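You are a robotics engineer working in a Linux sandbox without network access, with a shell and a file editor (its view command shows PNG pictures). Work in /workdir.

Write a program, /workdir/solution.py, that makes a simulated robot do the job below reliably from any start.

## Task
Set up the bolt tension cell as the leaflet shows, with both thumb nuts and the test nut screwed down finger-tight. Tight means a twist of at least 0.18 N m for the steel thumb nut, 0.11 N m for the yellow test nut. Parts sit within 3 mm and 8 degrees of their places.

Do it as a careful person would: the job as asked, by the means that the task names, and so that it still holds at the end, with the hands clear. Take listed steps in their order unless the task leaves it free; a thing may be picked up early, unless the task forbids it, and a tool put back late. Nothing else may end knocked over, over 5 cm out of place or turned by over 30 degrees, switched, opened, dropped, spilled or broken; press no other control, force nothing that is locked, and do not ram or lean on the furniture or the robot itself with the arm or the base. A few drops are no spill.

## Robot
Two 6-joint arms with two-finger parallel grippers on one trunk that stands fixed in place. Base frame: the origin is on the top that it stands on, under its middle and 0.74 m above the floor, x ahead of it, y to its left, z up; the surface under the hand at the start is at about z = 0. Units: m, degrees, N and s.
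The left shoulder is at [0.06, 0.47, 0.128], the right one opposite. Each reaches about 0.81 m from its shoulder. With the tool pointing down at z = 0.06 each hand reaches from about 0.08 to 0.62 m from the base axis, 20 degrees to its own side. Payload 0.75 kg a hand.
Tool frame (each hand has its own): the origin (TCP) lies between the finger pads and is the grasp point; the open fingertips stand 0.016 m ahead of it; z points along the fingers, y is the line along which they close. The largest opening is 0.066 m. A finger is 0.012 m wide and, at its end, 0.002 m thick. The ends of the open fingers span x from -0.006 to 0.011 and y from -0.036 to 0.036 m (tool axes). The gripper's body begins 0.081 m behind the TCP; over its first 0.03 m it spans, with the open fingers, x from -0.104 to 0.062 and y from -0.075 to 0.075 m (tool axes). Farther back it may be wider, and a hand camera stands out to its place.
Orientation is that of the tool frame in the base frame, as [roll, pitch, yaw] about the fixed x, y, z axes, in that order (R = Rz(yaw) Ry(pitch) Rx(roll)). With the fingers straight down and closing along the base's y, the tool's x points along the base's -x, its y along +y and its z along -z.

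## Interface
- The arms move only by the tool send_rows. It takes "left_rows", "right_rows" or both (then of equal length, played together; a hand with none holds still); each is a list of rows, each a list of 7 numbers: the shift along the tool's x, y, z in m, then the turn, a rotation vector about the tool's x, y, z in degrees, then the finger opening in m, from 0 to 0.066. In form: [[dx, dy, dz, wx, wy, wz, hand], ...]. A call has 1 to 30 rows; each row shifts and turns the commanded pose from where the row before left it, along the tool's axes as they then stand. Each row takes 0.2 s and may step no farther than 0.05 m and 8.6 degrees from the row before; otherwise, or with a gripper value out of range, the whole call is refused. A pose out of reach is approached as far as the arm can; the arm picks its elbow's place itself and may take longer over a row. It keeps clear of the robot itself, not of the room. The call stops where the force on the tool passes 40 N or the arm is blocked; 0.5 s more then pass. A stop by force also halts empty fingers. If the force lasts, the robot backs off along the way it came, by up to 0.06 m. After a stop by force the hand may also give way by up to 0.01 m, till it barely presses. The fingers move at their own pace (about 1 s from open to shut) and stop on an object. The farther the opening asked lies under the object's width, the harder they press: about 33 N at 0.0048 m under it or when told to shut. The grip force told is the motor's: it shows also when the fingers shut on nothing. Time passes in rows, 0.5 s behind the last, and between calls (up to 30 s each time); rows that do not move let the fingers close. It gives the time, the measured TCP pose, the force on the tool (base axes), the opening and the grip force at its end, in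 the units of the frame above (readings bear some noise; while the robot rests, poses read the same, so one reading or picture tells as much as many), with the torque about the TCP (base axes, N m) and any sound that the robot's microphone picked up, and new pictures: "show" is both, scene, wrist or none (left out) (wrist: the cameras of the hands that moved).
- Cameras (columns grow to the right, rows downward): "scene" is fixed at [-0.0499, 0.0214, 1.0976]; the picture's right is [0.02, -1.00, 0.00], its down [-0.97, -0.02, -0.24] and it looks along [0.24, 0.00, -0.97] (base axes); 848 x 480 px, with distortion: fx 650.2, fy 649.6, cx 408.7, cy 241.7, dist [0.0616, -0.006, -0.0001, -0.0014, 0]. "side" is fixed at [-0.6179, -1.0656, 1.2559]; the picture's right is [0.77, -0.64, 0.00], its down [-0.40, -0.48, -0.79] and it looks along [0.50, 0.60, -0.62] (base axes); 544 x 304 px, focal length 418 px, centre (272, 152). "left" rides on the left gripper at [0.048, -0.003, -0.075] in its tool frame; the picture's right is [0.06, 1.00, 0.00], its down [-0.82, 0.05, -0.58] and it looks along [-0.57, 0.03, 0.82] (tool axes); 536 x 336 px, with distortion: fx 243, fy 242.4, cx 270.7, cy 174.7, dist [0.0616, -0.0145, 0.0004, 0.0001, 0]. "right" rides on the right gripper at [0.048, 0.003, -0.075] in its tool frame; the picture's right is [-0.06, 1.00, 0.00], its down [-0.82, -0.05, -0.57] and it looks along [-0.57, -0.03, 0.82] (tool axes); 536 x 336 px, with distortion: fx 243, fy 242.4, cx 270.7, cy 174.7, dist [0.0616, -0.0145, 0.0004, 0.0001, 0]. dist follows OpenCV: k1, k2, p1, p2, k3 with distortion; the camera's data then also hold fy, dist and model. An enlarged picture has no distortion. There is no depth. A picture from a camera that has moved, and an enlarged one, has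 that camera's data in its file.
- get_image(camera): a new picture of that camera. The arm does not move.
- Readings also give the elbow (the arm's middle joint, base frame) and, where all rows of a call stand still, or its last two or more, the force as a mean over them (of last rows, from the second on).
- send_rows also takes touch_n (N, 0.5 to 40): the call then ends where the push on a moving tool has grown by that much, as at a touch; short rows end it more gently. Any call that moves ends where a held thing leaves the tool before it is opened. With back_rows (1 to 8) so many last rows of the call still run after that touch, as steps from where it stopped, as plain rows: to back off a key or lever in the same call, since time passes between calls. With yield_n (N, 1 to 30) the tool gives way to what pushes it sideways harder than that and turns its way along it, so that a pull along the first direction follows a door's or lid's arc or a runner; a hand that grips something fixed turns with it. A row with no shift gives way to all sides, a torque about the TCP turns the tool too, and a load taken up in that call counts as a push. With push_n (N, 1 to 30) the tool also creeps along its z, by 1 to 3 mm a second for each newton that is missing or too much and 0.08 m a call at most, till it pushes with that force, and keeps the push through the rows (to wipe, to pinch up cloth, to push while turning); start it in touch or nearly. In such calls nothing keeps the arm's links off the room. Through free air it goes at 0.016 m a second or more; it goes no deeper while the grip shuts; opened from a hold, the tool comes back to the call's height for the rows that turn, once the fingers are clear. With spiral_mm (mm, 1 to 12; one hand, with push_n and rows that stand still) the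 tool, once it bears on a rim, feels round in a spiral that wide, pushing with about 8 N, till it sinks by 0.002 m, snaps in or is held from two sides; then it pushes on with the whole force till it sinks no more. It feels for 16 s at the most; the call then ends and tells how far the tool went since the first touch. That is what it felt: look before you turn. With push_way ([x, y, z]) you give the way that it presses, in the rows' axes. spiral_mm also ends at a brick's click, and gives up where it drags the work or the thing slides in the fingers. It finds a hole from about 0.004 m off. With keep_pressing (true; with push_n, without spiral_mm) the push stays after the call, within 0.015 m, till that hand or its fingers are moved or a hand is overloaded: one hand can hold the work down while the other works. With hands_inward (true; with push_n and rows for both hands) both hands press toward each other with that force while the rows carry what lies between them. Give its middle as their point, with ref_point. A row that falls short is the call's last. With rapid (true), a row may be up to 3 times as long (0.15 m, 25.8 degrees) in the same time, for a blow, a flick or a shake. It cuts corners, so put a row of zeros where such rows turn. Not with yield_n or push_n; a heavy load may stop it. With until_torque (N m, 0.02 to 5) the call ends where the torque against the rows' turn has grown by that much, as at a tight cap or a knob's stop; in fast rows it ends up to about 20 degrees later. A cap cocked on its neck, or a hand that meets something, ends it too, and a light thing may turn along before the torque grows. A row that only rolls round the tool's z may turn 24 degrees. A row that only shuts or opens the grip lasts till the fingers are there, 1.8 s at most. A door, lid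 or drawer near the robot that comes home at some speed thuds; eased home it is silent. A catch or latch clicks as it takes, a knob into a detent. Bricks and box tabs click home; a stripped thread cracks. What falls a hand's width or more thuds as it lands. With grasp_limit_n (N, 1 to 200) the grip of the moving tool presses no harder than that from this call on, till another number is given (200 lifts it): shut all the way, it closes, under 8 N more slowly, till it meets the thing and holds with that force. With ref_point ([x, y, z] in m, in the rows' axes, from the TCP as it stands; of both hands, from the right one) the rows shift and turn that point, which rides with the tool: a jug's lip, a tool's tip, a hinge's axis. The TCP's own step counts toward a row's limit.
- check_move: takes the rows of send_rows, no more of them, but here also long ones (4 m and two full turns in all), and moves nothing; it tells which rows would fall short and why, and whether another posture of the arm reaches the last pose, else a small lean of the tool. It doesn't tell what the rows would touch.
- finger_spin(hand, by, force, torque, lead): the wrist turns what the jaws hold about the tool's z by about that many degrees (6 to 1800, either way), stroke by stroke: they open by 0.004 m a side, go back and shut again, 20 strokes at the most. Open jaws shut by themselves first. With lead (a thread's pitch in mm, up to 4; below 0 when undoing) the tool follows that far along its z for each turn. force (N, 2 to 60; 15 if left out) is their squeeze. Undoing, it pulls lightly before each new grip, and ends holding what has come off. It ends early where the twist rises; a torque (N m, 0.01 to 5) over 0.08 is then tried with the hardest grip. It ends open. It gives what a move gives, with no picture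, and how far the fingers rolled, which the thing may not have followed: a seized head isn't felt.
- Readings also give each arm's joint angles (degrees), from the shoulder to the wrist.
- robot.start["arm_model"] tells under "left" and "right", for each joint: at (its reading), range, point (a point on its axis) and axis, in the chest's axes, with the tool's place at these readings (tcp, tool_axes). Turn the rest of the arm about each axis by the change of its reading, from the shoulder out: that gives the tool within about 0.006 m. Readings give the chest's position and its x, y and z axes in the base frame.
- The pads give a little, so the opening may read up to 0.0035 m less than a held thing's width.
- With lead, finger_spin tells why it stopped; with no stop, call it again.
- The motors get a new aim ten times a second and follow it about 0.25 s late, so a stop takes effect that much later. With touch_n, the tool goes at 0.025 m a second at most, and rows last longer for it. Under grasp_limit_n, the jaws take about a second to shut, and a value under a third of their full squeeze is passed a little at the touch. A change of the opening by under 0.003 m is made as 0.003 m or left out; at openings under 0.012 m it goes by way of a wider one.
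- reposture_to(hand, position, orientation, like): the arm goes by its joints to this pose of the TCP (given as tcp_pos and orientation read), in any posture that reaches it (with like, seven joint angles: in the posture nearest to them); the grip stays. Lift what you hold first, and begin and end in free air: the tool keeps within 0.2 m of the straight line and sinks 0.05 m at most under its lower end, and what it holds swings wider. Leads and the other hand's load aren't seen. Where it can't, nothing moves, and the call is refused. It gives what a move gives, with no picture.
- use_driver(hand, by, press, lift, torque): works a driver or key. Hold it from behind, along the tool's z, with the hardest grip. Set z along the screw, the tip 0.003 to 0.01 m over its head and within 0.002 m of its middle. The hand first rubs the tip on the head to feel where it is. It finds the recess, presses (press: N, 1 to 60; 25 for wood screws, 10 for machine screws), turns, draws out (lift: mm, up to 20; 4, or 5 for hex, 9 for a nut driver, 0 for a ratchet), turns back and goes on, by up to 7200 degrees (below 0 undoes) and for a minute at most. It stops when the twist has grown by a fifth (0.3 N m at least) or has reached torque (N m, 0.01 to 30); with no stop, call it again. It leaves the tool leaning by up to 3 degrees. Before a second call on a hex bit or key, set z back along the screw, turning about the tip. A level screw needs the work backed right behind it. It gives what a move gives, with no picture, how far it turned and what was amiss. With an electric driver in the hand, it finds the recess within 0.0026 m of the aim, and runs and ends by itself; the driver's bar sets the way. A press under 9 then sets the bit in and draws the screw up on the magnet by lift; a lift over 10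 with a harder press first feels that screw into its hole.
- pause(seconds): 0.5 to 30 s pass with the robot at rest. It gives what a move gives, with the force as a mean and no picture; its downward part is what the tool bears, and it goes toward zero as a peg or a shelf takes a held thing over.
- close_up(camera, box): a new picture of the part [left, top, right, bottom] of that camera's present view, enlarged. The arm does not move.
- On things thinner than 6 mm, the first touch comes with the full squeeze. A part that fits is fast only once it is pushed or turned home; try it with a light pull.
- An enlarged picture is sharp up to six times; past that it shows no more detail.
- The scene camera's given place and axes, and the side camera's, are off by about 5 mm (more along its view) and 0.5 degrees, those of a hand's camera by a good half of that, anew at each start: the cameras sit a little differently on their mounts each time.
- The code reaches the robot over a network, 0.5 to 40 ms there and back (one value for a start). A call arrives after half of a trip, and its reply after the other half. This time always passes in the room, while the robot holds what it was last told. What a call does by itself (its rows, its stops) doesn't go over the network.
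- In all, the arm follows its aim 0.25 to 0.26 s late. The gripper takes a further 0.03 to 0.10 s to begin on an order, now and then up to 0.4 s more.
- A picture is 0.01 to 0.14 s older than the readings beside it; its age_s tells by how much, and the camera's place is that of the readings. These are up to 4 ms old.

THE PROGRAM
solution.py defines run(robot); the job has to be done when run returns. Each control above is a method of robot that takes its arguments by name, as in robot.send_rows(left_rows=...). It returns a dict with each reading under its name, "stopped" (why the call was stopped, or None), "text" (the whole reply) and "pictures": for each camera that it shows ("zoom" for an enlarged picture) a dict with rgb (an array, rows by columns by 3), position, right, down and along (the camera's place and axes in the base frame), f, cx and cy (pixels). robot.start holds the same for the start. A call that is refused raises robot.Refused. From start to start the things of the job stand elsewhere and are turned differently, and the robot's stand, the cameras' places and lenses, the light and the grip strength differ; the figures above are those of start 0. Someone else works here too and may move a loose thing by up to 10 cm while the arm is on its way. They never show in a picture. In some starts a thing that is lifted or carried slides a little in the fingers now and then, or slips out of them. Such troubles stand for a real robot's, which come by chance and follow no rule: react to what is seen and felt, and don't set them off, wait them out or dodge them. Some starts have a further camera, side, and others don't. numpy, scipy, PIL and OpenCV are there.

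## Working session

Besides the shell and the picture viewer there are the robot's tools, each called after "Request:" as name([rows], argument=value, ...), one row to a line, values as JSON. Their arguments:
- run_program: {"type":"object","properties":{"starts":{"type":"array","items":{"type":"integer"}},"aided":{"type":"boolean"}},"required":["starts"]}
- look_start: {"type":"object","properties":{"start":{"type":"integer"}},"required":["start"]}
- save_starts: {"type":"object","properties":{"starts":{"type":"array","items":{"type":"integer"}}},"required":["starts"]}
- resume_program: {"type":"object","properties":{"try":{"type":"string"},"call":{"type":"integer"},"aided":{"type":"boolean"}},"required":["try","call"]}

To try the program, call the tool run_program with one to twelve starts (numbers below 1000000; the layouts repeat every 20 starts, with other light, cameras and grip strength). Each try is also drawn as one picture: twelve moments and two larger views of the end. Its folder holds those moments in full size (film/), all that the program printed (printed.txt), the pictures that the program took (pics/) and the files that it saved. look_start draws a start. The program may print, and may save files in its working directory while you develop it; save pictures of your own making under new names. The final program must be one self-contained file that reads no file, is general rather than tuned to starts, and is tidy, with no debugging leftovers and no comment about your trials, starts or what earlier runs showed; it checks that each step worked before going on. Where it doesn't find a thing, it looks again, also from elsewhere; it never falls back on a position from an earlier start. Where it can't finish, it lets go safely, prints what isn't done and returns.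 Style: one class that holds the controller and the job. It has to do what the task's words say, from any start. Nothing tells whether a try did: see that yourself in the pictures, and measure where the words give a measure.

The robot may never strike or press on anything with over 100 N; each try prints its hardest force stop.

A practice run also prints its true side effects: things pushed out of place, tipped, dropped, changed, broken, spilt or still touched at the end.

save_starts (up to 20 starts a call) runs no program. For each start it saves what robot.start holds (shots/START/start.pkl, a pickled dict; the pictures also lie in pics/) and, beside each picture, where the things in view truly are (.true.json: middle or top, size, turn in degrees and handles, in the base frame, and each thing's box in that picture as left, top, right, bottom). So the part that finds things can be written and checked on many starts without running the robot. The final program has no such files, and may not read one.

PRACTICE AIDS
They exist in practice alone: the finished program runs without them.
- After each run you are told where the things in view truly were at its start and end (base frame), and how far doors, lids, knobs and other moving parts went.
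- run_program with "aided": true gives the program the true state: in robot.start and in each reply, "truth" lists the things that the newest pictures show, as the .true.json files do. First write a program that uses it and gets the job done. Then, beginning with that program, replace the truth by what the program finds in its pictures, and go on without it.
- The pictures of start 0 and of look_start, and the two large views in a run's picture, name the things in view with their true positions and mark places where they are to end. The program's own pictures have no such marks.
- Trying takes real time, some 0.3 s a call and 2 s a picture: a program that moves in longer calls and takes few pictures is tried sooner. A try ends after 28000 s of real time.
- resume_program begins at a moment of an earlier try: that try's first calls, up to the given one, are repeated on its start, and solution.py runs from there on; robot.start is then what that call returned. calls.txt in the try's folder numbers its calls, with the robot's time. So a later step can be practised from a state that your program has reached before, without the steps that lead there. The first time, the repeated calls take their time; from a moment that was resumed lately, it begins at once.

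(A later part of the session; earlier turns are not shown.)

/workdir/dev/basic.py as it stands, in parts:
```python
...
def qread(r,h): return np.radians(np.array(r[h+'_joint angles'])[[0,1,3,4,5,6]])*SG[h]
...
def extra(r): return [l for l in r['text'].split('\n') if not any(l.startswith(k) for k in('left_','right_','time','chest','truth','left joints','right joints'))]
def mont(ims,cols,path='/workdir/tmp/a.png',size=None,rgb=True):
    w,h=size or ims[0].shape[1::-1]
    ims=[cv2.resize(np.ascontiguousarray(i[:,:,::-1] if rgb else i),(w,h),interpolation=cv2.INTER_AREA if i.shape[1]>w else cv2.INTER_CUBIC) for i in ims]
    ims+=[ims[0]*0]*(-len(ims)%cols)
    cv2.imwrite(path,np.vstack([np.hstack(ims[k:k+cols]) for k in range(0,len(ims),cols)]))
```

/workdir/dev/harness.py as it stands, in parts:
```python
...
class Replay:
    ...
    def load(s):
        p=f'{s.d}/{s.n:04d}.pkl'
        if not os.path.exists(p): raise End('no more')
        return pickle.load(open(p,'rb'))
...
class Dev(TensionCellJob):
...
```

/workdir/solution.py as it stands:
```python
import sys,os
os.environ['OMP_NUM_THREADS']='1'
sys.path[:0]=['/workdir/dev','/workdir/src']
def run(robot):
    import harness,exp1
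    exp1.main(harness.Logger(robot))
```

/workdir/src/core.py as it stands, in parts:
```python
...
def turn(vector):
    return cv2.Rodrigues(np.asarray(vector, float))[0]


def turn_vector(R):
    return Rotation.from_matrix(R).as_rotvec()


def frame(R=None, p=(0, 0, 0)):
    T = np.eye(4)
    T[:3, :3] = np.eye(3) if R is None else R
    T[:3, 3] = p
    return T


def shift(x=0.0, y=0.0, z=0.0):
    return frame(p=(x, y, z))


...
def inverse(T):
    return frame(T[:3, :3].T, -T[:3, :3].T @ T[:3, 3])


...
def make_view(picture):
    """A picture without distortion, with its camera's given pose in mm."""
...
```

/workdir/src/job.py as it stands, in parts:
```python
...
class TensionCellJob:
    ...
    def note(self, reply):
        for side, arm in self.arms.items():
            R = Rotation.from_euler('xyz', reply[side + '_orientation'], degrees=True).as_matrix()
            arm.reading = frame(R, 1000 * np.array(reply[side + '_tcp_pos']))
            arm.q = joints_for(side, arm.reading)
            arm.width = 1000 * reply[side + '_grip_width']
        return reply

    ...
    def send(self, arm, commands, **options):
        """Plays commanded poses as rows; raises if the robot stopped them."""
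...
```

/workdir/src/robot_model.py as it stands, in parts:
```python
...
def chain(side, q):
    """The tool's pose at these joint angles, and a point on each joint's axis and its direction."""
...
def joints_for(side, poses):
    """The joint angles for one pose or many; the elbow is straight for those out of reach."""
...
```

```bash
cd /workdir && cat > tmp/t.py <<'E'
from harness import *
def rd(r,h): return frame(Rotation.from_euler('xyz',r[h+'_orientation'],degrees=True).as_matrix(),1000*np.array(r[h+'_tcp_pos']))
for n,f in enumerate(sorted(glob.glob(f'runs/008_start12/log/[0-9]*.pkl'))[:130]):
    nm,k,r=pickle.load(open(f,'rb'))
    if 'time' in r: last=r
    elif nm=='close_up' and k['box'][2]-k['box'][0]>530 and k['camera']=='left':
        h=k['camera']; G=make_view(r['pictures']['zoom']).T
        print(n,(inverse(rd(last,h))@G)[:3,3],last[h+'_grip_width'],B.qread(last,h)/DEG,list(r['pictures']['zoom']['position']))
E
./py tmp/t.py | cut -c1-200 | sed 's/np.float64//g'
```

```text
4 [ 46.27  -3.15 -74.13] 0.0661 [-55.5  11.9  84.6   0.4  82.7 -55.5] [(0.2524), (0.1211), (0.2489)]
6 [ 46.45  -3.15 -74.28] 0.04 [-55.5  12.   84.7   0.1  82.6 -55.4] [(0.2519), (0.1208), (0.2486)]
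8 [ 46.19  -3.32 -74.45] 0.0179 [-55.5  12.   84.7   0.3  82.6 -55.4] [(0.2524), (0.121), (0.2483)]
10 [ 46.25  -3.58 -74.27] 0.0661 [-55.5  12.   84.7   0.1  82.5 -55.4] [(0.2524), (0.1205), (0.2479)]
12 [ 46.33  -1.73 -74.39] 0.0661 [-54.4  12.1  85.1  -1.2  82.6   4.3] [(0.2763), (0.1665), (0.246)]
14 [ 46.97  -4.27 -74.08] 0.0661 [-42.4  -4.4 109.4  -1.3  74.1 -93.4] [(0.2744), (0.2077), (0.2295)]
16 [ 46.69  -2.01 -73.85] 0.0661 [-24.6 -10.3 122.3  -7.9  48.5  18. ] [(0.3151), (0.348), (0.1876)]
18 [ 47.19  -1.29 -74.49] 0.0661 [-52.1 -11.2 122.1   8.   80.4  34.1] [(0.2282), (0.3239), (0.2164)]
20 [ 46.73  -1.86 -73.85] 0.0661 [-55.4   3.3 102.5  -3.5  53.2   4.8] [(0.2635), (0.1649), (0.2078)]
46 [ 46.07  -3.56 -74.07] 0.0521 [-42.4  10.6 103.1  -1.2  65.7 -55.6] [(0.3018), (0.1909), (0.1661)]
50 [ 46.13  -3.31 -74.41] 0.04 [-42.2  13.3 106.2  -1.3  60.9 -54.8] [(0.3012), (0.1942), (0.1342)]
54 [ 46.61  -3.46 -74.21] 0.04 [-42.   14.7 107.3  -1.5  58.2 -54.8] [(0.302), (0.1944), (0.1193)]
56 [ 46.61  -3.46 -74.11] 0.04 [-42.   14.7 107.3  -1.5  58.2 -54.8] [(0.302), (0.1944), (0.1192)]
60 [ 46.3   -3.65 -74.42] 0.0277 [-42.2  12.5 104.9  -1.3  62.5 -55.1] [(0.3028), (0.1921), (0.1454)]
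63 [ 46.91  -1.47 -74.02] 0.0277 [-60.8  36.6  62.1  -0.8  82.5  28.3] [(0.3104), (0.062), (0.163)]
70 [ 47.27  -1.29 -74.31] 0.0277 [-61.   36.8  65.2  -0.3  78.3  27.6] [(0.3091), (0.0617), (0.1446)]
77 [ 47.21  -1.73 -74.13] 0.0277 [-60.7  37.1  64.7  -0.9  79.   28. ] [(0.3102), (0.0626), (0.1443)]
81 [ 47.17  -1.6  -74.14] 0.0277 [-60.8  34.7  69.4  -0.7  73.5  28.2] [(0.3076), (0.0659), (0.14)]
88 [ 47.41  -1.6  -74.31] 0.0277 [-60.3  35.7  67.4  -2.1  76.   28.7] [(0.31), (0.0653), (0.1424)]
92 [ 47.24  -1.35 -74.28] 0.0277 [-60.2  36.5  68.8  -2.4  73.7  28.9] [(0.3102), (0.0655), (0.1278)]
97 [ 47.01  -1.63 -74.19] 0.0658 [-60.2  34.   64.4  -2.3  79.9  28.2] [(0.3096), (0.0653), (0.1721)]
100 [ 46.6   -2.01 -74.25] 0.0358 [-39.4  16.2  86.1  -1.5  77.3  10.5] [(0.3621), (0.2253), (0.2098)]
104 [ 46.16  -2.06 -73.98] 0.0238 [-39.4  18.2  89.8  -1.5  71.8  11. ] [(0.3637), (0.225), (0.1756)]
110 [ 46.26  -2.   -74.16] 0.0238 [-39.3  21.6  93.5  -1.3  65.2  11.4] [(0.3651), (0.2252), (0.1327)]
115 [ 46.15  -2.09 -74.39] 0.0238 [-39.5  21.6  93.2  -1.   65.5  11.3] [(0.3654), (0.2247), (0.1342)]
119 [ 46.25  -2.   -74.35] 0.0109 [-39.4  19.3  91.4  -1.   68.9  11.3] [(0.365), (0.2252), (0.1597)]
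122 [ 46.35  -2.14 -74.36] 0.0109 [-61.1  39.4  51.9   0.4  92.4 -16.1] [(0.2816), (0.0389), (0.1932)]
128 [ 46.46  -2.17 -74.38] 0.0109 [-60.9  38.3  57.7  -0.5  86.6 -15.2] [(0.2805), (0.0421), (0.1724)]
```

```bash
cd /workdir && cat > dev/exp2.py <<'E'
from harness import *
def main(robot):
    j=Dev(robot); rng=np.random.default_rng(1)
    A=list(j.arms.values())
    def play(qs):  # qs[side] list of joint commands
        rows={}
        for a in A:
            rr=[]
            for q in qs[a.side]:
                T=chain(a.side,q)[0]; row=inverse(a.command)@T; a.command=T
                rr.append([*(row[:3,3]/1000).tolist(),*(turn_vector(row[:3,:3])/DEG).tolist(),0.066])
            rows[a.side+'_rows']=rr
        j.note(robot.send_rows(**rows))
    q0={a.side:joints_for(a.side,shift(330,130*np.sign(SHOULDERS[a.side][1]),130)@DOWN) for a in A}
    c={a.side:joints_for(a.side,a.command) for a in A}
    play({s:np.linspace(c[s],q0[s],21)[1:] for s in c}); c=dict(q0)
    half=np.array([.25,1.15,.6,.25,.3,.4])*DEG
    out=[]
    for rep in range(24):
        for mode in('r1','r4','r12','r24','jump+r8','r8hold6'):
            sg={s:rng.choice([-1,1],6) for s in c}; mv={s:rng.uniform(.1,.5,6)*DEG for s in c}
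            qb={a.side:a.q.copy() for a in A}; qs={}
            for s in c:
                if rep==0 and mode=='r1': j.__dict__.setdefault('mid',{})[s]=c[s]-qb[s]-half*[0,1,0,0,0,0]
                drift=(q0[s]-qb[s]); sg[s]=np.where(np.abs(drift)>1.5*DEG,np.sign(drift),sg[s])
                edge=qb[s]+j.mid[s]+sg[s]*half; goal=edge+sg[s]*mv[s]
                if mode=='jump+r8': qs[s]=list(np.linspace(edge-sg[s]*half*.4,goal,9))
                elif mode=='r8hold6': qs[s]=list(np.linspace(c[s],goal,9)[1:])+[goal]*6
                else: qs[s]=list(np.linspace(c[s],goal,int(mode[1:])+1)[1:])
                c[s]=goal
            play(qs)
            for a in A: out.append((mode,a.side,sg[a.side],(a.q-qb[a.side])/DEG,(c[a.side]-a.q)/DEG,a.q/DEG))
    for rep in range(12):
        for mode in('tiny2','tiny15'):
            qb={a.side:a.q.copy() for a in A}
            qs={s:[c[s]+(k+1)*1e-5*(-1)**rep for k in range(int(mode[4:]))] for s in c}; c={s:qs[s][-1] for s in c}
            play(qs)
            for a in A: out.append((mode,a.side,0,(a.q-qb[a.side])/DEG,(c[a.side]-a.q)/DEG,a.q/DEG))
    pickle.dump(out,open('out.pkl','wb'))
E
sed -i 's/exp1/exp2/g' solution.py
```

```text
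(no output)
```

Request:
run_program(starts=[3,14])

```text
start 3: the program ran to its end; ended at 445 s after 169 calls; force stops 0; side effects: none; picture: runs/009_start3/film.png
truly, at the start (base frame, m): bolt head holder middle [0.193, -0.027, 0.024], turned 88.0 degrees; yellow test bolt middle [0.42, 0.163, 0.046], turned -161.0 degrees; load cell ring middle [0.365, 0.286, 0.023], turned 18.0 degrees; cell spacer sleeve middle [0.232, 0.029, 0.031], turned -40.0 degrees; cell spacer sleeve middle [0.224, -0.384, 0.031], turned -50.0 degrees; bearing plate middle [0.365, -0.235, 0.025], turned -90.0 degrees; brass bolt bush middle [0.342, 0.349, 0.024], turned 26.0 degrees; hardened washer middle [0.27, -0.185, 0.023], turned -90.0 degrees; steel thumb nut middle [0.295, 0.362, 0.02], turned 126.0 degrees; steel thumb nut middle [0.259, -0.327, 0.02], turned -42.0 degrees; yellow test nut middle [0.415, -0.266, 0.017], turned -95.0 degrees; tension cell base middle [0.31, -0.035, 0.05], turned -90.0 degrees; tension cell work board middle [0.31, -0.035, 0.013], turned -90.0 degrees; tension cell leaflet middle [0.545, -0.035, 0.133], turned -90.0 degrees
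truly, at the end (base frame, m): bolt head holder middle [0.193, -0.027, 0.024], turned 88.0 degrees; yellow test bolt middle [0.42, 0.163, 0.046], turned -161.0 degrees; load cell ring middle [0.365, 0.286, 0.023], turned 18.0 degrees; cell spacer sleeve middle [0.232, 0.029, 0.031], turned -40.0 degrees; cell spacer sleeve middle [0.224, -0.384, 0.031], turned -50.0 degrees; bearing plate middle [0.365, -0.235, 0.025], turned -90.0 degrees; brass bolt bush middle [0.342, 0.349, 0.024], turned 26.0 degrees; hardened washer middle [0.27, -0.185, 0.023], turned -90.0 degrees; steel thumb nut middle [0.295, 0.362, 0.02], turned 126.0 degrees; steel thumb nut middle [0.259, -0.327, 0.02], turned -42.0 degrees; yellow test nut middle [0.415, -0.266, 0.017], turned -95.0 degrees; tension cell leaflet middle [0.545, -0.035, 0.133], turned -90.0 degrees; tension cell base middle [0.31, -0.035, 0.05], turned -90.0 degrees; tension cell work board middle [0.31, -0.035, 0.013], turned -90.0 degrees

start 14: the program ran to its end; ended at 443 s after 169 calls; force stops 0; side effects: none; picture: runs/009_start14/film.png
truly, at the start (base frame, m): bolt head holder middle [0.295, 0.242, 0.024], turned 61.0 degrees; yellow test bolt middle [0.347, 0.254, 0.046], turned 75.0 degrees; load cell ring middle [0.427, 0.331, 0.023], turned 47.0 degrees; cell spacer sleeve middle [0.222, 0.213, 0.031], turned -113.0 degrees; cell spacer sleeve middle [0.221, -0.269, 0.031], turned -161.0 degrees; bearing plate middle [0.365, -0.135, 0.025], turned -90.0 degrees; brass bolt bush middle [0.377, 0.441, 0.024], turned -136.0 degrees; hardened washer middle [0.27, -0.085, 0.023], turned -90.0 degrees; steel thumb nut middle [0.274, 0.411, 0.02], turned 149.0 degrees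; steel thumb nut middle [0.187, -0.177, 0.02], turned 114.0 degrees; yellow test nut middle [0.413, -0.275, 0.017], turned 5.0 degrees; tension cell base middle [0.31, 0.065, 0.05], turned -90.0 degrees; tension cell work board middle [0.31, 0.065, 0.013], turned -90.0 degrees; tension cell leaflet middle [0.545, 0.065, 0.133], turned -90.0 degrees
truly, at the end (base frame, m): bolt head holder middle [0.294, 0.27, 0.024], turned 44.0 degrees; yellow test bolt middle [0.347, 0.254, 0.046], turned 74.0 degrees; load cell ring middle [0.427, 0.331, 0.023], turned 47.0 degrees; cell spacer sleeve middle [0.222, 0.213, 0.031], turned -113.0 degrees; cell spacer sleeve middle [0.221, -0.269, 0.031], turned -161.0 degrees; bearing plate middle [0.365, -0.135, 0.025], turned -90.0 degrees; brass bolt bush middle [0.377, 0.441, 0.024], turned -136.0 degrees; hardened washer middle [0.27, -0.085, 0.023], turned -90.0 degrees; steel thumb nut middle [0.282, 0.415, 0.02], turned 143.0 degrees; steel thumb nut middle [0.187, -0.177, 0.02], turned 114.0 degrees; yellow test nut middle [0.413, -0.275, 0.017], turned 5.0 degrees; tension cell base middle [0.31, 0.065, 0.05], turned -90.0 degrees; tension cell work board middle [0.31, 0.065, 0.013], turned -90.0 degrees; tension cell leaflet middle [0.545, 0.065, 0.133], turned -90.0 degrees; orange cloth middle [0.279, -0.432, 0.022], its own corners [[0.346, -0.405, 0.017], [0.326, -0.517, 0.022], [0.333, -0.461, 0.052], [0.242, -0.346, 0.001]], 22% lying open
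```

```bash
cd /workdir && cat > tmp/t.py <<'E'
from harness import *
for run in('009_start3','009_start14'):
  O=pickle.load(open(f'runs/{run}/out.pkl','rb'))
  for side in SHOULDERS:
    print(run,side)
    for mode in('r1','r4','r12','r24','jump+r8','r8hold6'):
        d=[o for o in O if o[0]==mode and o[1]==side]; sg=np.array([o[2] for o in d]); dq=np.array([o[3] for o in d]); e=np.array([o[4] for o in d])
        hi=np.array([e[sg[:,k]>0,k].mean() for k in range(6)]); lo=np.array([e[sg[:,k]<0,k].mean() for k in range(6)])
        print('  %-8s'%mode,'lo',lo,'hi',hi,'sd',(e-np.where(sg>0,hi,lo)).std(0),'moved',(dq*sg>0.05).mean(0))
    for mode in('tiny2','tiny15'):
        d=[o for o in O if o[0]==mode and o[1]==side]; print('  ',mode,np.array([o[3] for o in d]).std(0))
E
./py tmp/t.py
```

```text
009_start3 left
  r1       lo [-0.66 -2.13  0.41 -0.06 -0.6  -0.76] hi [-0.01  0.4   1.25  0.31 -0.04  0.09] sd [0.27 0.18 0.38 0.18 0.25 0.3 ] moved [0.58 0.42 0.71 0.88 0.71 0.58]
  r4       lo [-0.66 -2.    0.24 -0.2  -0.73 -0.69] hi [ 0.11 -0.11  1.32  0.27 -0.1  -0.09] sd [0.29 0.25 0.36 0.18 0.22 0.36] moved [0.58 0.58 0.71 0.88 0.67 0.71]
  r12      lo [-0.71 -2.08  0.25 -0.08 -0.66 -0.84] hi [-0.06  0.18  1.36  0.3  -0.16  0.03] sd [0.29 0.22 0.26 0.21 0.27 0.36] moved [0.62 0.58 0.83 0.83 0.67 0.67]
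  r24      lo [-0.82 -2.06  0.58 -0.02 -0.73 -0.81] hi [-0.06  0.2   1.26  0.31 -0.16 -0.18] sd [0.24 0.19 0.29 0.23 0.24 0.38] moved [0.62 0.83 0.83 0.75 0.71 0.62]
  jump+r8  lo [-0.76 -2.16  0.55 -0.11 -0.63 -0.89] hi [-0.04 -0.18  1.45  0.37 -0.07 -0.04] sd [0.44 0.27 0.35 0.27 0.26 0.44] moved [0.62 0.62 0.75 0.71 0.62 0.58]
  r8hold6  lo [-0.81 -2.09  0.6  -0.06 -0.61 -0.87] hi [-0.05 -0.11  1.39  0.35 -0.2  -0.07] sd [0.26 0.2  0.25 0.23 0.25 0.32] moved [0.58 0.71 0.75 0.75 0.62 0.58]
   tiny2 [0.02 0.02 0.03 0.04 0.04 0.04]
   tiny15 [0.02 0.02 0.03 0.03 0.05 0.02]
009_start3 right
  r1       lo [-1.3    nan -0.29 -0.07 -1.27 -0.77] hi [-0.06 -0.77  1.16  0.98 -0.27  0.11] sd [1.7  0.34 0.28 1.15 0.84 0.57] moved [0.38 0.12 0.54 0.29 0.75 0.42]
  r4       lo [-1.42 -1.32 -0.19 -0.06 -1.33 -0.79] hi [ 0.07 -0.74  1.08  1.11 -0.41  0.16] sd [1.73 0.44 0.31 1.18 0.92 0.66] moved [0.5  0.17 0.67 0.25 0.67 0.42]
  r12      lo [-1.42 -1.15 -0.2  -0.1  -1.29 -0.82] hi [ 0.02 -0.75  1.09  1.05 -0.25  0.13] sd [1.71 0.5  0.31 1.22 0.84 0.76] moved [0.5  0.17 0.75 0.29 0.71 0.5 ]
  r24      lo [-1.51   nan -0.08  0.06 -1.28 -0.78] hi [-0.01 -0.73  0.8   1.05 -0.28  0.  ] sd [1.68 0.46 0.48 1.21 0.9  0.73] moved [0.5  0.17 0.83 0.38 0.67 0.54]
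  jump+r8  lo [-1.63   nan -0.18   nan -1.36 -1.  ] hi [ 0.07 -0.39  0.89  1.14 -0.32  0.3 ] sd [1.82 0.63 0.43 1.36 0.96 0.82] moved [0.38 0.17 0.71 0.17 0.83 0.42]
  r8hold6  lo [-1.54   nan -0.13  0.06 -1.3  -0.83] hi [-0.12 -0.82  1.01  1.05 -0.51 -0.05] sd [1.78 0.46 0.3  1.32 0.94 0.68] moved [0.58 0.17 0.83 0.33 0.79 0.5 ]
   tiny2 [0.02 0.02 0.01 0.01 0.01 0.03]
   tiny15 [0.02 0.03 0.05 0.02 0.04 0.01]
009_start14 left
  r1       lo [-1.02 -1.89 -0.54 -0.81 -0.25 -1.37] hi [0.07 0.43 0.3  0.07 0.29 0.28] sd [0.9  0.3  0.35 0.7  0.35 1.38] moved [0.67 0.21 0.12 0.67 0.21 0.67]
  r4       lo [-1.   -1.87 -0.58 -0.85 -0.21 -1.34] hi [0.07 0.43 0.43 0.09 0.34 0.46] sd [0.94 0.33 0.36 0.75 0.4  1.38] moved [0.71 0.21 0.08 0.71 0.21 0.58]
  r12      lo [-1.02 -1.46 -0.6  -0.83 -0.2  -1.21] hi [0.08 0.41  nan 0.17 0.32 0.43] sd [0.92 0.38 0.35 0.67 0.45 1.37] moved [0.67 0.38 0.17 0.54 0.33 0.67]
  r24      lo [-1.22 -1.79 -0.64 -0.67 -0.57 -1.41] hi [0.04 0.43  nan 0.24 0.35 0.19] sd [0.88 0.35 0.43 0.7  0.41 1.29] moved [0.58 0.25 0.17 0.54 0.17 0.5 ]
  jump+r8  lo [-1.22   nan -1.04 -0.63   nan -1.93] hi [-0.03  0.66  0.42  0.35  0.46  0.25] sd [1.12 0.58 0.46 0.84 0.56 1.59] moved [0.62 0.12 0.04 0.71 0.21 0.71]
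  r8hold6  lo [-1.41 -1.68 -0.57 -0.69 -0.45 -1.59] hi [0.03 0.45  nan 0.36 0.3  0.13] sd [0.95 0.31 0.41 0.66 0.38 1.44] moved [0.54 0.12 0.08 0.54 0.29 0.67]
   tiny2 [0.   0.02 0.02 0.02 0.03 0.03]
   tiny15 [0.01 0.02 0.02 0.02 0.06 0.04]
009_start14 right
  r1       lo [-0.41   nan -0.5  -0.39   nan -1.54] hi [ 0.14 -0.89   nan  1.13  0.38  0.29] sd [0.26 0.16 0.2  2.62 0.59 2.76] moved [0.79 0.04 0.04 0.67 0.17 0.58]
  r4       lo [-0.36 -1.33 -0.47 -0.5  -0.18 -1.02] hi [ 0.16 -0.89   nan  0.77  0.38  0.23] sd [0.17 0.15 0.16 2.43 0.37 2.5 ] moved [0.79 0.04 0.08 0.71 0.12 0.58]
  r12      lo [-0.36 -1.22 -0.5  -0.66   nan -1.2 ] hi [ 0.02 -0.87   nan  0.72  0.35  0.5 ] sd [0.25 0.16 0.19 2.59 0.48 2.61] moved [0.71 0.04 0.04 0.62 0.17 0.58]
  r24      lo [-0.43   nan -0.58 -0.5  -0.37 -1.3 ] hi [ 0.07 -0.85  0.21  0.86  0.38  0.27] sd [0.19 0.19 0.22 2.54 0.58 2.6 ] moved [0.88 0.   0.04 0.67 0.17 0.5 ]
  jump+r8  lo [-0.33   nan -0.88 -0.66   nan -1.09] hi [ 0.04 -0.44   nan  0.61  0.74  0.27] sd [0.3  0.36 0.32 3.14 0.63 3.16] moved [0.75 0.   0.   0.67 0.08 0.54]
  r8hold6  lo [-0.37   nan -0.53 -0.2    nan -1.13] hi [ 0.   -0.9  -0.2   0.64  0.39  0.25] sd [0.25 0.17 0.22 3.32 0.58 3.31] moved [0.75 0.   0.17 0.75 0.21 0.54]
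   tiny2 [0.03 0.02 0.03 0.37 0.03 0.37]
   tiny15 [0.05 0.02 0.02 0.22 0.07 0.22]/workdir/tmp/t.py:8: RuntimeWarning: Mean of empty slice.
  hi=np.array([e[sg[:,k]>0,k].mean() for k in range(6)]); lo=np.array([e[sg[:,k]<0,k].mean() for k in range(6)])
numpy/_core/_methods.py:144: RuntimeWarning: invalid value encountered in scalar divide
  ret = ret.dtype.type(ret / rcount)
```

```bash
cd /workdir && cat > tmp/t.py <<'E'
from harness import *
import matplotlib; matplotlib.use('Agg'); import matplotlib.pyplot as plt
fig,ax=plt.subplots(6,3,figsize=(18,11))
for c,(run,side) in enumerate((('009_start3','left'),('009_start3','right'),('009_start14','left'))):
    O=[o for o in pickle.load(open(f'runs/{run}/out.pkl','rb')) if o[1]==side and not o[0].startswith('tiny')]
    dq=np.array([o[3] for o in O]); e=np.array([o[4] for o in O]); q=np.array([o[5] for o in O])
    for k in range(6):
        ax[k,c].scatter(range(len(O)),e[:,k],c=np.where(dq[:,k]>.06,'r',np.where(dq[:,k]<-.06,'b','0.7')),s=12); ax[k,c].twinx().plot(q[:,k],'g',lw=.6)
plt.tight_layout(); plt.savefig('tmp/a.png',dpi=80)
E
./py tmp/t.py; grep -c . runs/009_start3/calls.txt; grep -v "send_rows *$" runs/009_start3/calls.txt | head -5 | cut -c1-300
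```

```text
169Traceback (most recent call last):
  File "/workdir/tmp/t.py", line 2, in <module>
    import matplotlib; matplotlib.use('Agg'); import matplotlib.pyplot as plt
    ^^^^^^^^^^^^^^^^^
ModuleNotFoundError: No module named 'matplotlib'
```

View /workdir/tmp/a.png

```text
The path /workdir/tmp/a.png does not exist. Please provide a valid path.
```

```bash
cd /workdir && cat > dev/plot.py <<'E'
import numpy as np,cv2
def panel(series,title='',w=520,h=170,ylim=None):
    """series: list of (x,y,colour bgr,line?)"""
    im=np.full((h,w,3),255,np.uint8); xs=np.concatenate([np.asarray(s[0],float) for s in series]); ys=np.concatenate([np.asarray(s[1],float) for s in series])
    y0,y1=ylim or (ys.min(),ys.max()+1e-9); x0,x1=xs.min(),xs.max()+1e-9
    f=lambda x,y:(int(45+(x-x0)/(x1-x0)*(w-55)),int(h-10-(y-y0)/(y1-y0)*(h-28)))
    for y in np.linspace(y0,y1,5): cv2.line(im,f(x0,y),f(x1,y),(225,225,225)); cv2.putText(im,'%.2f'%y,(0,f(x0,y)[1]+4),0,.38,(0,0,0))
    for x,y,c,line in series:
        P=[f(a,b) for a,b in zip(x,y)]
        for k,p in enumerate(P):
            if line and k: cv2.line(im,P[k-1],p,c)
            elif not line: cv2.circle(im,p,2,c,-1)
    cv2.putText(im,title,(50,12),0,.42,(0,0,0)); return im
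def grid(ps,cols):
    ps=ps+[ps[0]*0]*(-len(ps)%cols); cv2.imwrite('/workdir/tmp/a.png',np.vstack([np.hstack(ps[k:k+cols]) for k in range(0,len(ps),cols)]))
E
cat > tmp/t.py <<'E'
from harness import *
from plot import *
ps=[]
for k in range(6):
  for c,(run,side) in enumerate((('009_start3','left'),('009_start3','right'),('009_start14','left'))):
    O=[o for o in pickle.load(open(f'runs/{run}/out.pkl','rb')) if o[1]==side and not o[0].startswith('tiny')]
    dq=np.array([o[3] for o in O])[:,k]; e=np.array([o[4] for o in O])[:,k]; q=np.array([o[5] for o in O])[:,k]; n=np.arange(len(O))
    ps.append(panel([(n[m],e[m],col,False) for m,col in((dq>.06,(0,0,255)),(dq<-.06,(255,0,0)),(abs(dq)<=.06,(170,170,170)))],f'{run} {side} j{k+1} q {q.min():.0f}..{q.max():.0f}'))
grid(ps,3)
E
./py tmp/t.py
```

```text
(no output)
```

View /workdir/tmp/a.png

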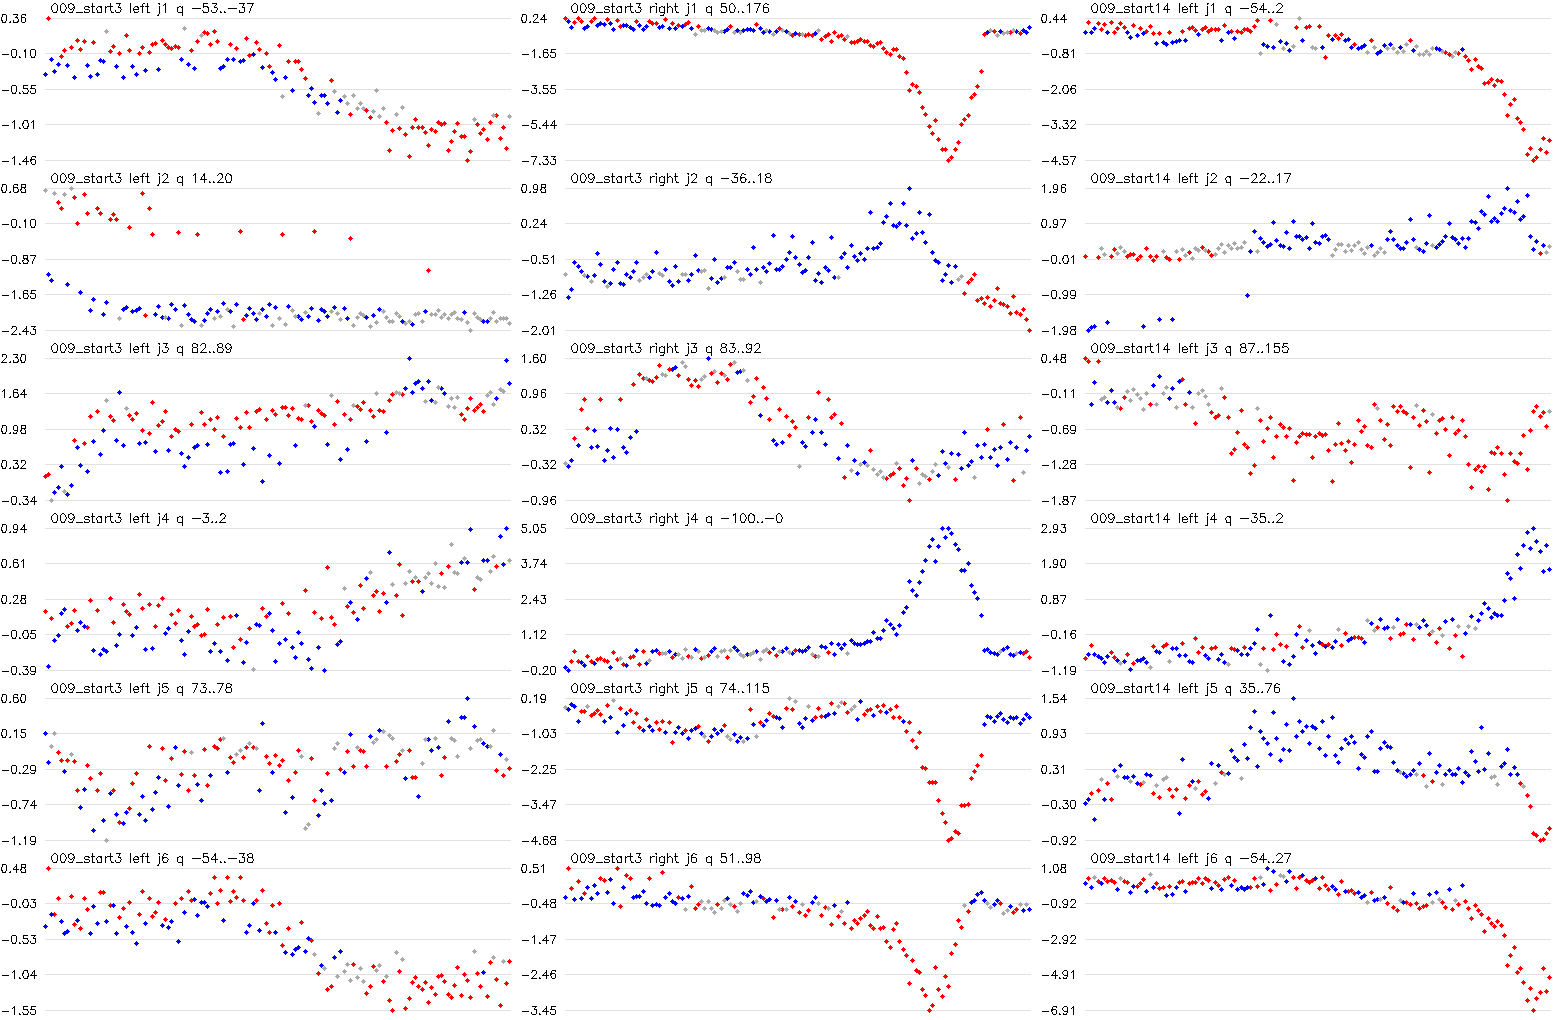

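```bash
cd /workdir && cat > tmp/t.py <<'E'
from harness import *
def rd(r,h): return frame(Rotation.from_euler('xyz',r[h+'_orientation'],degrees=True).as_matrix(),1000*np.array(r[h+'_tcp_pos']))
def load(run):
    out=[]
    for f in sorted(glob.glob(f'runs/{run}/log/[0-9]*.pkl')):
        nm,k,r=pickle.load(open(f,'rb')); r.pop('pictures',0)
        if 'time' in r: out.append((nm,k,r))
    return out
def sim(L,h,hyp):
    C=rd(L[0][2],h); M=C; E=[]
    for nm,k,r in L[1:]:
        if h+'_rows' in k:
            rows=np.array(k[h+'_rows']); R=C[:3,:3].copy(); p=C[:3,3].copy(); A=M[:3,:3].copy()
            if hyp=='round.1': rows[:,:3]=rows[:,:3].round(4); rows[:,3:6]=rows[:,3:6].round(1)
            if hyp=='round1': rows[:,:3]=rows[:,:3].round(3)
            for row in rows:
                d=row[:3]*1000; W=turn(row[3:6]*DEG)
                if hyp=='after': R=R@W; p+=R@d
                elif hyp=='mid': p+=R@turn(row[3:6]*DEG/2)@d; R=R@W
                elif hyp=='measpos': p+=A@d; A=A@W; R=R@W
                elif hyp=='measboth': p+=A@d; R=A@W@A.T@R; A=A@W
                else: p+=R@d; R=R@W
            C=frame(R,p)
            if hyp=='roundend': C[:3,3]=C[:3,3].round()
            M1=rd(r,h); E.append(np.r_[joints_for(h,C)-joints_for(h,M1),joints_for(h,M1)-joints_for(h,M)]/DEG)
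        M=rd(r,h)
        if 'commanded pose is now' in r['text']: break
    return np.array(E)
for run,h in(('009_start3','left'),('009_start14','left'),('009_start3','right'),('008_start3','left'),('008_start12','left'),('008_start3','right')):
    L=load(run); print(run,h)
    for hyp in('plain','after','mid','measpos','measboth','round.1','round1','roundend'):
        E=sim(L,h,hyp)[:100]; s=[]
        for j in range(6):
            r=[E[m,j]-E[m,j].mean() for m in(E[:,6+j]>.08,E[:,6+j]<-.08) if m.sum()>2]; s.append(np.concatenate(r).std())
        print('   %-9s'%hyp,np.array(s))
E
./py tmp/t.py
```

```text
009_start3 left
   plain     [0.17 0.36 0.3  0.14 0.27 0.3 ]
   after     [0.15 1.11 1.2  0.14 0.3  0.27]
   mid       [0.16 0.7  0.71 0.14 0.27 0.28]
   measpos   [0.17 0.84 0.86 0.14 0.28 0.29]
   measboth  [0.17 0.85 0.86 0.14 0.28 0.27]
   round.1   [0.65 0.54 0.73 1.63 1.01 1.46]
   round1    [0.76 1.82 5.56 0.14 4.8  0.74]
   roundend  [0.29 0.43 0.46 0.14 0.33 0.4 ]
009_start14 left
   plain     [0.22 0.78 0.42 0.3  0.4  0.41]
   after     [0.2  0.6  0.31 0.29 0.4  0.39]
   mid       [0.21 0.68 0.34 0.3  0.4  0.4 ]
   measpos   [0.21 0.61 0.32 0.3  0.41 0.39]
   measboth  [0.21 0.6  0.31 0.32 0.39 0.39]
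   round.1   [1.23 0.8  0.74 3.85 1.21 3.6 ]
   round1    [1.96 1.13 2.29 0.56 3.05 1.98]
   roundend  [0.37 0.76 0.36 0.34 0.4  0.58]
009_start3 right
   plain     [0.37 0.32 0.44 0.28 0.31 0.39]
   after     [0.29 0.34 0.51 0.25 0.37 0.33]
   mid       [0.33 0.27 0.45 0.26 0.34 0.36]
   measpos   [0.33 0.34 0.44 0.27 0.32 0.36]
   measboth  [0.33 0.35 0.44 0.27 0.31 0.41]
   round.1   [0.58 1.64 2.52 1.48 2.42 1.95]
   round1    [2.22 1.79 4.05 1.31 2.46 2.3 ]
   roundend  [0.35 0.28 0.51 0.26 0.42 0.37]
008_start3 left
   plain     [0.19 0.82 0.44 0.39 0.35 0.33]
   after     [4.93 5.9  6.98 1.5  3.37 4.28]
   mid       [2.26 3.17 4.2  0.74 1.89 1.9 ]
   measpos   [0.24 1.74 2.22 0.41 2.19 0.34]
   measboth  [0.76 2.27 1.61 2.16 1.93 1.94]
   round.1   [0.3  0.88 0.48 0.67 0.56 0.53]
   round1    [0.9  3.06 5.34 0.48 2.6  0.87]
   roundend  [0.23 0.85 0.71 0.4  0.45 0.36]
008_start12 left
   plain     [0.16 0.99 0.34 0.36 0.26 0.25]
   after     [5.5  8.18 7.7  0.48 6.01 4.95]
   mid       [2.45 3.78 4.69 0.39 2.8  2.18]
   measpos   [0.44 1.83 1.15 0.38 1.9  0.33]
   measboth  [1.08 2.19 1.49 1.78 1.8  1.35]
   round.1   [0.33 0.9  0.56 0.26 0.45 0.53]
   round1    [0.54 1.51 1.29 0.35 0.79 0.58]
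   roundend  [0.32 1.31 1.34 0.36 0.71 0.41]
008_start3 right
   plain     [0.33 0.83 0.43 0.47 0.34 0.4 ]
   after     [11.83  8.85  6.12  2.44  5.84 11.02]
   mid       [4.59 4.41 3.98 1.   2.71 4.07]
   measpos   [0.55 1.41 2.47 0.46 2.8  0.63]
   measboth  [1.32 2.54 1.57 1.23 2.2  1.38]
   round.1   [0.29 1.1  0.88 0.9  0.67 0.54]
   round1    [0.55 1.4  1.17 0.53 0.85 0.56]
   roundend  [0.25 0.95 0.71 0.49 0.45 0.3 ]
```

```bash
cd /workdir && cat > dev/exp2.py <<'E'
from harness import *
def main(robot):
    j=Dev(robot); out=[]
    a=j.arms['right']
    def rep(q):
        T=chain(a.side,q)[0]; a.command=T
        j.note(robot.reposture_to(hand=a.side,position=(T[:3,3]/1000).tolist(),orientation=Rotation.from_matrix(T[:3,:3]).as_euler('xyz',degrees=True).tolist()))
    q0=joints_for(a.side,shift(330,-330,260)@DOWN); sg=np.array([1,1,-1,1,1,1.])
    j.send(a,[shift(330,-330,260)@DOWN])
    for mode,n in(('rows',1),('rows',4),('rows',16),('rep',0)):
        for s in(.03,.1,.3,1.):
          for d in(1,-1):
            rep(q0-d*sg*(4*s+5)*DEG); c=q0-d*sg*4*s*DEG
            if mode=='rep': rep(c)
            else: j.send(a,[chain(a.side,q)[0] for q in np.linspace(q0-d*sg*(4*s+5)*DEG,c,9)[1:]])
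            for k in range(8):
                qb=a.q.copy(); c1=c+d*sg*s*DEG
                if mode=='rep': rep(c1)
                else: j.send(a,[chain(a.side,q)[0] for q in np.linspace(c,c1,n+1)[1:]])
                c=c1; out.append((mode,n,s,d,(a.q-qb)/DEG*d*sg,(c-a.q)/DEG))
    pickle.dump(out,open('out.pkl','wb'))
E
cat > tmp/t.py <<'E'
from harness import *
for run in sorted(glob.glob('runs/010_*')):
  O=pickle.load(open(f'{run}/out.pkl','rb')); print(run)
  for key in dict.fromkeys(o[:3] for o in O):
    d=[o for o in O if o[:3]==key]; dq=np.array([o[4] for o in d]); e=np.array([o[5] for o in d])
    print('%-18s'%(key,),'mean',dq.mean(0),'sd',dq.std(0),'e+',e[:8].mean(0),'e-',e[8:].mean(0))
E
```

```text
(no output)
```

Request:
run_program(starts=[3])

```text
start 3: the program ran to its end; ended at 507 s after 321 calls; force stops 0; side effects: none; picture: runs/010_start3/film.png
truly, at the start (base frame, m): bolt head holder middle [0.193, -0.027, 0.024], turned 88.0 degrees; yellow test bolt middle [0.42, 0.163, 0.046], turned -161.0 degrees; load cell ring middle [0.365, 0.286, 0.023], turned 18.0 degrees; cell spacer sleeve middle [0.232, 0.029, 0.031], turned -40.0 degrees; cell spacer sleeve middle [0.224, -0.384, 0.031], turned -50.0 degrees; bearing plate middle [0.365, -0.235, 0.025], turned -90.0 degrees; brass bolt bush middle [0.342, 0.349, 0.024], turned 26.0 degrees; hardened washer middle [0.27, -0.185, 0.023], turned -90.0 degrees; steel thumb nut middle [0.295, 0.362, 0.02], turned 126.0 degrees; steel thumb nut middle [0.259, -0.327, 0.02], turned -42.0 degrees; yellow test nut middle [0.415, -0.266, 0.017], turned -95.0 degrees; tension cell base middle [0.31, -0.035, 0.05], turned -90.0 degrees; tension cell work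 board middle [0.31, -0.035, 0.013], turned -90.0 degrees; tension cell leaflet middle [0.545, -0.035, 0.133], turned -90.0 degrees
truly, at the end (base frame, m): bolt head holder middle [0.193, -0.027, 0.024], turned 88.0 degrees; yellow test bolt middle [0.42, 0.163, 0.046], turned -161.0 degrees; load cell ring middle [0.365, 0.286, 0.023], turned 18.0 degrees; cell spacer sleeve middle [0.232, 0.029, 0.031], turned -40.0 degrees; cell spacer sleeve middle [0.224, -0.384, 0.031], turned -50.0 degrees; bearing plate middle [0.365, -0.235, 0.025], turned -90.0 degrees; brass bolt bush middle [0.342, 0.349, 0.024], turned 26.0 degrees; hardened washer middle [0.27, -0.185, 0.023], turned -90.0 degrees; steel thumb nut middle [0.295, 0.362, 0.02], turned 126.0 degrees; steel thumb nut middle [0.259, -0.327, 0.02], turned -42.0 degrees; yellow test nut middle [0.415, -0.266, 0.017], turned -95.0 degrees; tension cell base middle [0.31, -0.035, 0.05], turned -90.0 degrees; orange cloth middle [0.279, -0.532, 0.022], its own corners [[0.346, -0.505, 0.017], [0.326, -0.617, 0.022], [0.333, -0.561, 0.052], [0.242, -0.446, 0.001]], 22% lying open; tension cell work board middle [0.31, -0.035, 0.013], turned -90.0 degrees; tension cell leaflet middle [0.545, -0.035, 0.133], turned -90.0 degrees
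```

```bash
cd /workdir && ./py tmp/t.py
```

```text
runs/010_start3
('rows', 1, 0.03)  mean [0.05 0.02 0.04 0.02 0.05 0.05] sd [0.07 0.05 0.05 0.07 0.09 0.07] e+ [ 0.06 -0.04 -0.68  0.12  0.31 -0.03] e- [-0.05 -1.71  0.21 -0.12 -0.41  0.05]
('rows', 1, 0.1)   mean [0.1  0.1  0.13 0.09 0.14 0.1 ] sd [0.09 0.12 0.14 0.16 0.18 0.09] e+ [ 0.09  0.01 -0.64  0.12  0.17 -0.08] e- [-0.17 -1.58  0.14 -0.24 -0.38 -0.39]
('rows', 1, 0.3)   mean [0.29 0.33 0.32 0.29 0.32 0.26] sd [0.24 0.11 0.15 0.16 0.13 0.24] e+ [ 0.16  0.2  -1.    0.21  0.2   0.02] e- [-0.07 -1.66  0.18 -0.13 -0.3   0.03]
('rows', 1, 1.0)   mean [1.   1.01 0.99 0.99 1.   0.98] sd [0.17 0.18 0.15 0.23 0.14 0.19] e+ [ 0.1   0.18 -0.94  0.2   0.27  0.05] e- [-0.15 -1.55 -0.07 -0.2  -0.19 -0.12]
('rows', 4, 0.03)  mean [0.06 0.03 0.06 0.01 0.03 0.06] sd [0.07 0.05 0.07 0.04 0.09 0.11] e+ [-0.11 -0.19 -0.44  0.33  0.07 -0.28] e- [ 0.02 -1.51 -0.15 -0.21 -0.25 -0.25]
('rows', 4, 0.1)   mean [0.13 0.06 0.09 0.06 0.09 0.11] sd [0.12 0.06 0.11 0.16 0.17 0.12] e+ [ 0.04  0.17 -0.79  0.3   0.12  0.21] e- [-0.07 -1.8   0.26 -0.19 -0.37 -0.07]
('rows', 4, 0.3)   mean [0.34 0.28 0.28 0.26 0.3  0.31] sd [0.19 0.13 0.14 0.18 0.15 0.22] e+ [-0.07  0.01 -0.79  0.31  0.18 -0.14] e- [-0.18 -1.8   0.23 -0.16 -0.26 -0.14]
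('rows', 4, 1.0)   mean [0.98 1.03 0.99 0.99 0.97 0.97] sd [0.11 0.14 0.19 0.2  0.23 0.15] e+ [ 0.08 -0.11 -0.71  0.24  0.17 -0.05] e- [-0.16 -1.71  0.18 -0.16 -0.31 -0.08]
('rows', 16, 0.03) mean [ 0.01  0.07  0.07  0.02  0.06 -0.01] sd [0.03 0.12 0.13 0.04 0.13 0.06] e+ [ 0.3  -0.01 -0.58  0.17  0.25  0.33] e- [-0.32 -1.09 -0.24 -0.16 -0.25 -0.31]
('rows', 16, 0.1)  mean [0.22 0.26 0.27 0.09 0.17 0.23] sd [0.11 0.12 0.15 0.11 0.17 0.09] e+ [-0.42 -0.59 -0.12  0.21  0.01 -0.55] e- [ 0.4  -0.96 -0.61 -0.18  0.02  0.61]
('rows', 16, 0.3)  mean [0.31 0.5  0.51 0.35 0.36 0.33] sd [0.14 0.08 0.15 0.2  0.12 0.15] e+ [-0.01 -0.8   0.11  0.07  0.05 -0.32] e- [-0.15 -0.7  -0.92  0.15  0.03  0.08]
('rows', 16, 1.0)  mean [0.89 0.96 0.97 0.99 1.03 0.88] sd [0.14 0.21 0.22 0.17 0.2  0.21] e+ [ 0.64  0.22 -1.01  0.29  0.28  0.43] e- [-0.5  -1.88  0.13 -0.09 -0.07 -0.56]
('rep', 0, 0.03)   mean [0.06 0.04 0.06 0.06 0.05 0.06] sd [0.09 0.05 0.07 0.12 0.1  0.09] e+ [ 0.13  0.09 -0.83  0.14  0.33  0.23] e- [-0.1  -1.71  0.14 -0.17 -0.35 -0.01]
('rep', 0, 0.1)    mean [0.12 0.12 0.12 0.1  0.13 0.12] sd [0.09 0.12 0.13 0.12 0.16 0.08] e+ [ 0.15  0.03 -0.85  0.19  0.22  0.18] e- [-0.16 -1.66  0.06 -0.15 -0.21 -0.13]
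('rep', 0, 0.3)    mean [0.32 0.33 0.33 0.3  0.34 0.32] sd [0.15 0.11 0.12 0.16 0.13 0.14] e+ [ 0.12 -0.   -0.8   0.27  0.2   0.17] e- [-0.13 -1.6   0.05 -0.19 -0.22 -0.23]
('rep', 0, 1.0)    mean [1.   1.01 0.99 1.01 0.98 1.03] sd [0.17 0.12 0.14 0.19 0.16 0.22] e+ [ 0.2   0.12 -0.94  0.19  0.34  0.16] e- [-0.16 -1.58  0.07 -0.2  -0.23 -0.08]
```

```bash
cd /workdir && cat > tmp/t.py <<'E'
from harness import *
from plot import *
def rd(r,h): return frame(Rotation.from_euler('xyz',r[h+'_orientation'],degrees=True).as_matrix(),1000*np.array(r[h+'_tcp_pos']))
def load(run):
    out=[]
    for f in sorted(glob.glob(f'runs/{run}/log/[0-9]*.pkl')):
        nm,k,r=pickle.load(open(f,'rb')); r.pop('pictures',0)
        if 'time' in r: out.append((nm,k,r))
    return out
def sim(L,h,a,b):
    C=rd(L[0][2],h); M=C; E=[]
    for nm,k,r in L[1:]:
        if nm=='reposture_to': C=frame(Rotation.from_euler('xyz',k['orientation'],degrees=True).as_matrix(),1000*np.array(k['position']))
        if h+'_rows' in k:
            rows=np.array(k[h+'_rows']); R=C[:3,:3].copy(); p=C[:3,3].copy()
            rows[:,:3]=rows[:,:3].round(a); rows[:,3:6]=rows[:,3:6].round(b)
            for row in rows: p+=R@row[:3]*1000; R=R@turn(row[3:6]*DEG)
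            C=frame(R,p)
            M1=rd(r,h); E.append(np.r_[joints_for(h,C)-joints_for(h,M1),joints_for(h,M1)-joints_for(h,M)]/DEG)
        M=rd(r,h)
        if 'commanded pose is now' in r['text']: break
    return np.array(E)
for run,h in(('010_start3','right'),('009_start3','left'),('009_start14','left'),('008_start3','left')):
    L=load(run); print(run,h)
    for a,b in((9,9),(4,9),(4,3),(4,2),(5,2)):
        E=sim(L,h,a,b)[:200]; s=[]
        for j in range(6):
            r=[E[m,j]-E[m,j].mean() for m in(E[:,6+j]>.08,E[:,6+j]<-.08) if m.sum()>2]; s.append(np.concatenate(r).std())
        print('   ',a,b,np.array(s))
E
./py tmp/t.py; sed -n 3,4p runs/010_start3/calls.txt | cut -c1-400
```

```text
010_start3 right
    9 9 [0.22 0.42 0.44 0.18 0.19 0.27]
    4 9 [0.14 0.18 0.19 0.18 0.18 0.18]
    4 3 [0.14 0.18 0.19 0.18 0.19 0.18]
    4 2 [0.12 0.16 0.17 0.15 0.15 0.18]
    5 2 [0.22 0.38 0.39 0.15 0.15 0.27]
009_start3 left
    9 9 [0.47 0.36 0.45 0.27 0.32 0.52]
    4 9 [0.15 0.33 0.24 0.26 0.27 0.23]
    4 3 [0.15 0.33 0.24 0.26 0.27 0.23]
    4 2 [0.12 0.3  0.23 0.17 0.2  0.2 ]
    5 2 [0.41 0.35 0.5  0.18 0.3  0.48]
009_start14 left
    9 9 [1.19 0.76 0.44 0.86 0.4  1.76]
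    4 9 [0.45 0.57 0.47 0.72 0.37 0.99]
    4 3 [0.44 0.57 0.47 0.72 0.38 0.99]
    4 2 [0.38 0.57 0.41 0.46 0.25 0.62]
    5 2 [1.12 0.76 0.4  0.57 0.47 1.35]
008_start3 left
    9 9 [0.25 0.82 0.5  0.4  0.37 0.36]
    4 9 [0.22 0.81 0.46 0.39 0.32 0.32]
    4 3 [0.22 0.81 0.46 0.39 0.32 0.32]
    4 2 [0.21 0.8  0.44 0.4  0.32 0.32]
    5 2 [0.23 0.82 0.49 0.41 0.37 0.37]
3 4.9 s send_rows
4 5.6 s send_rows
```

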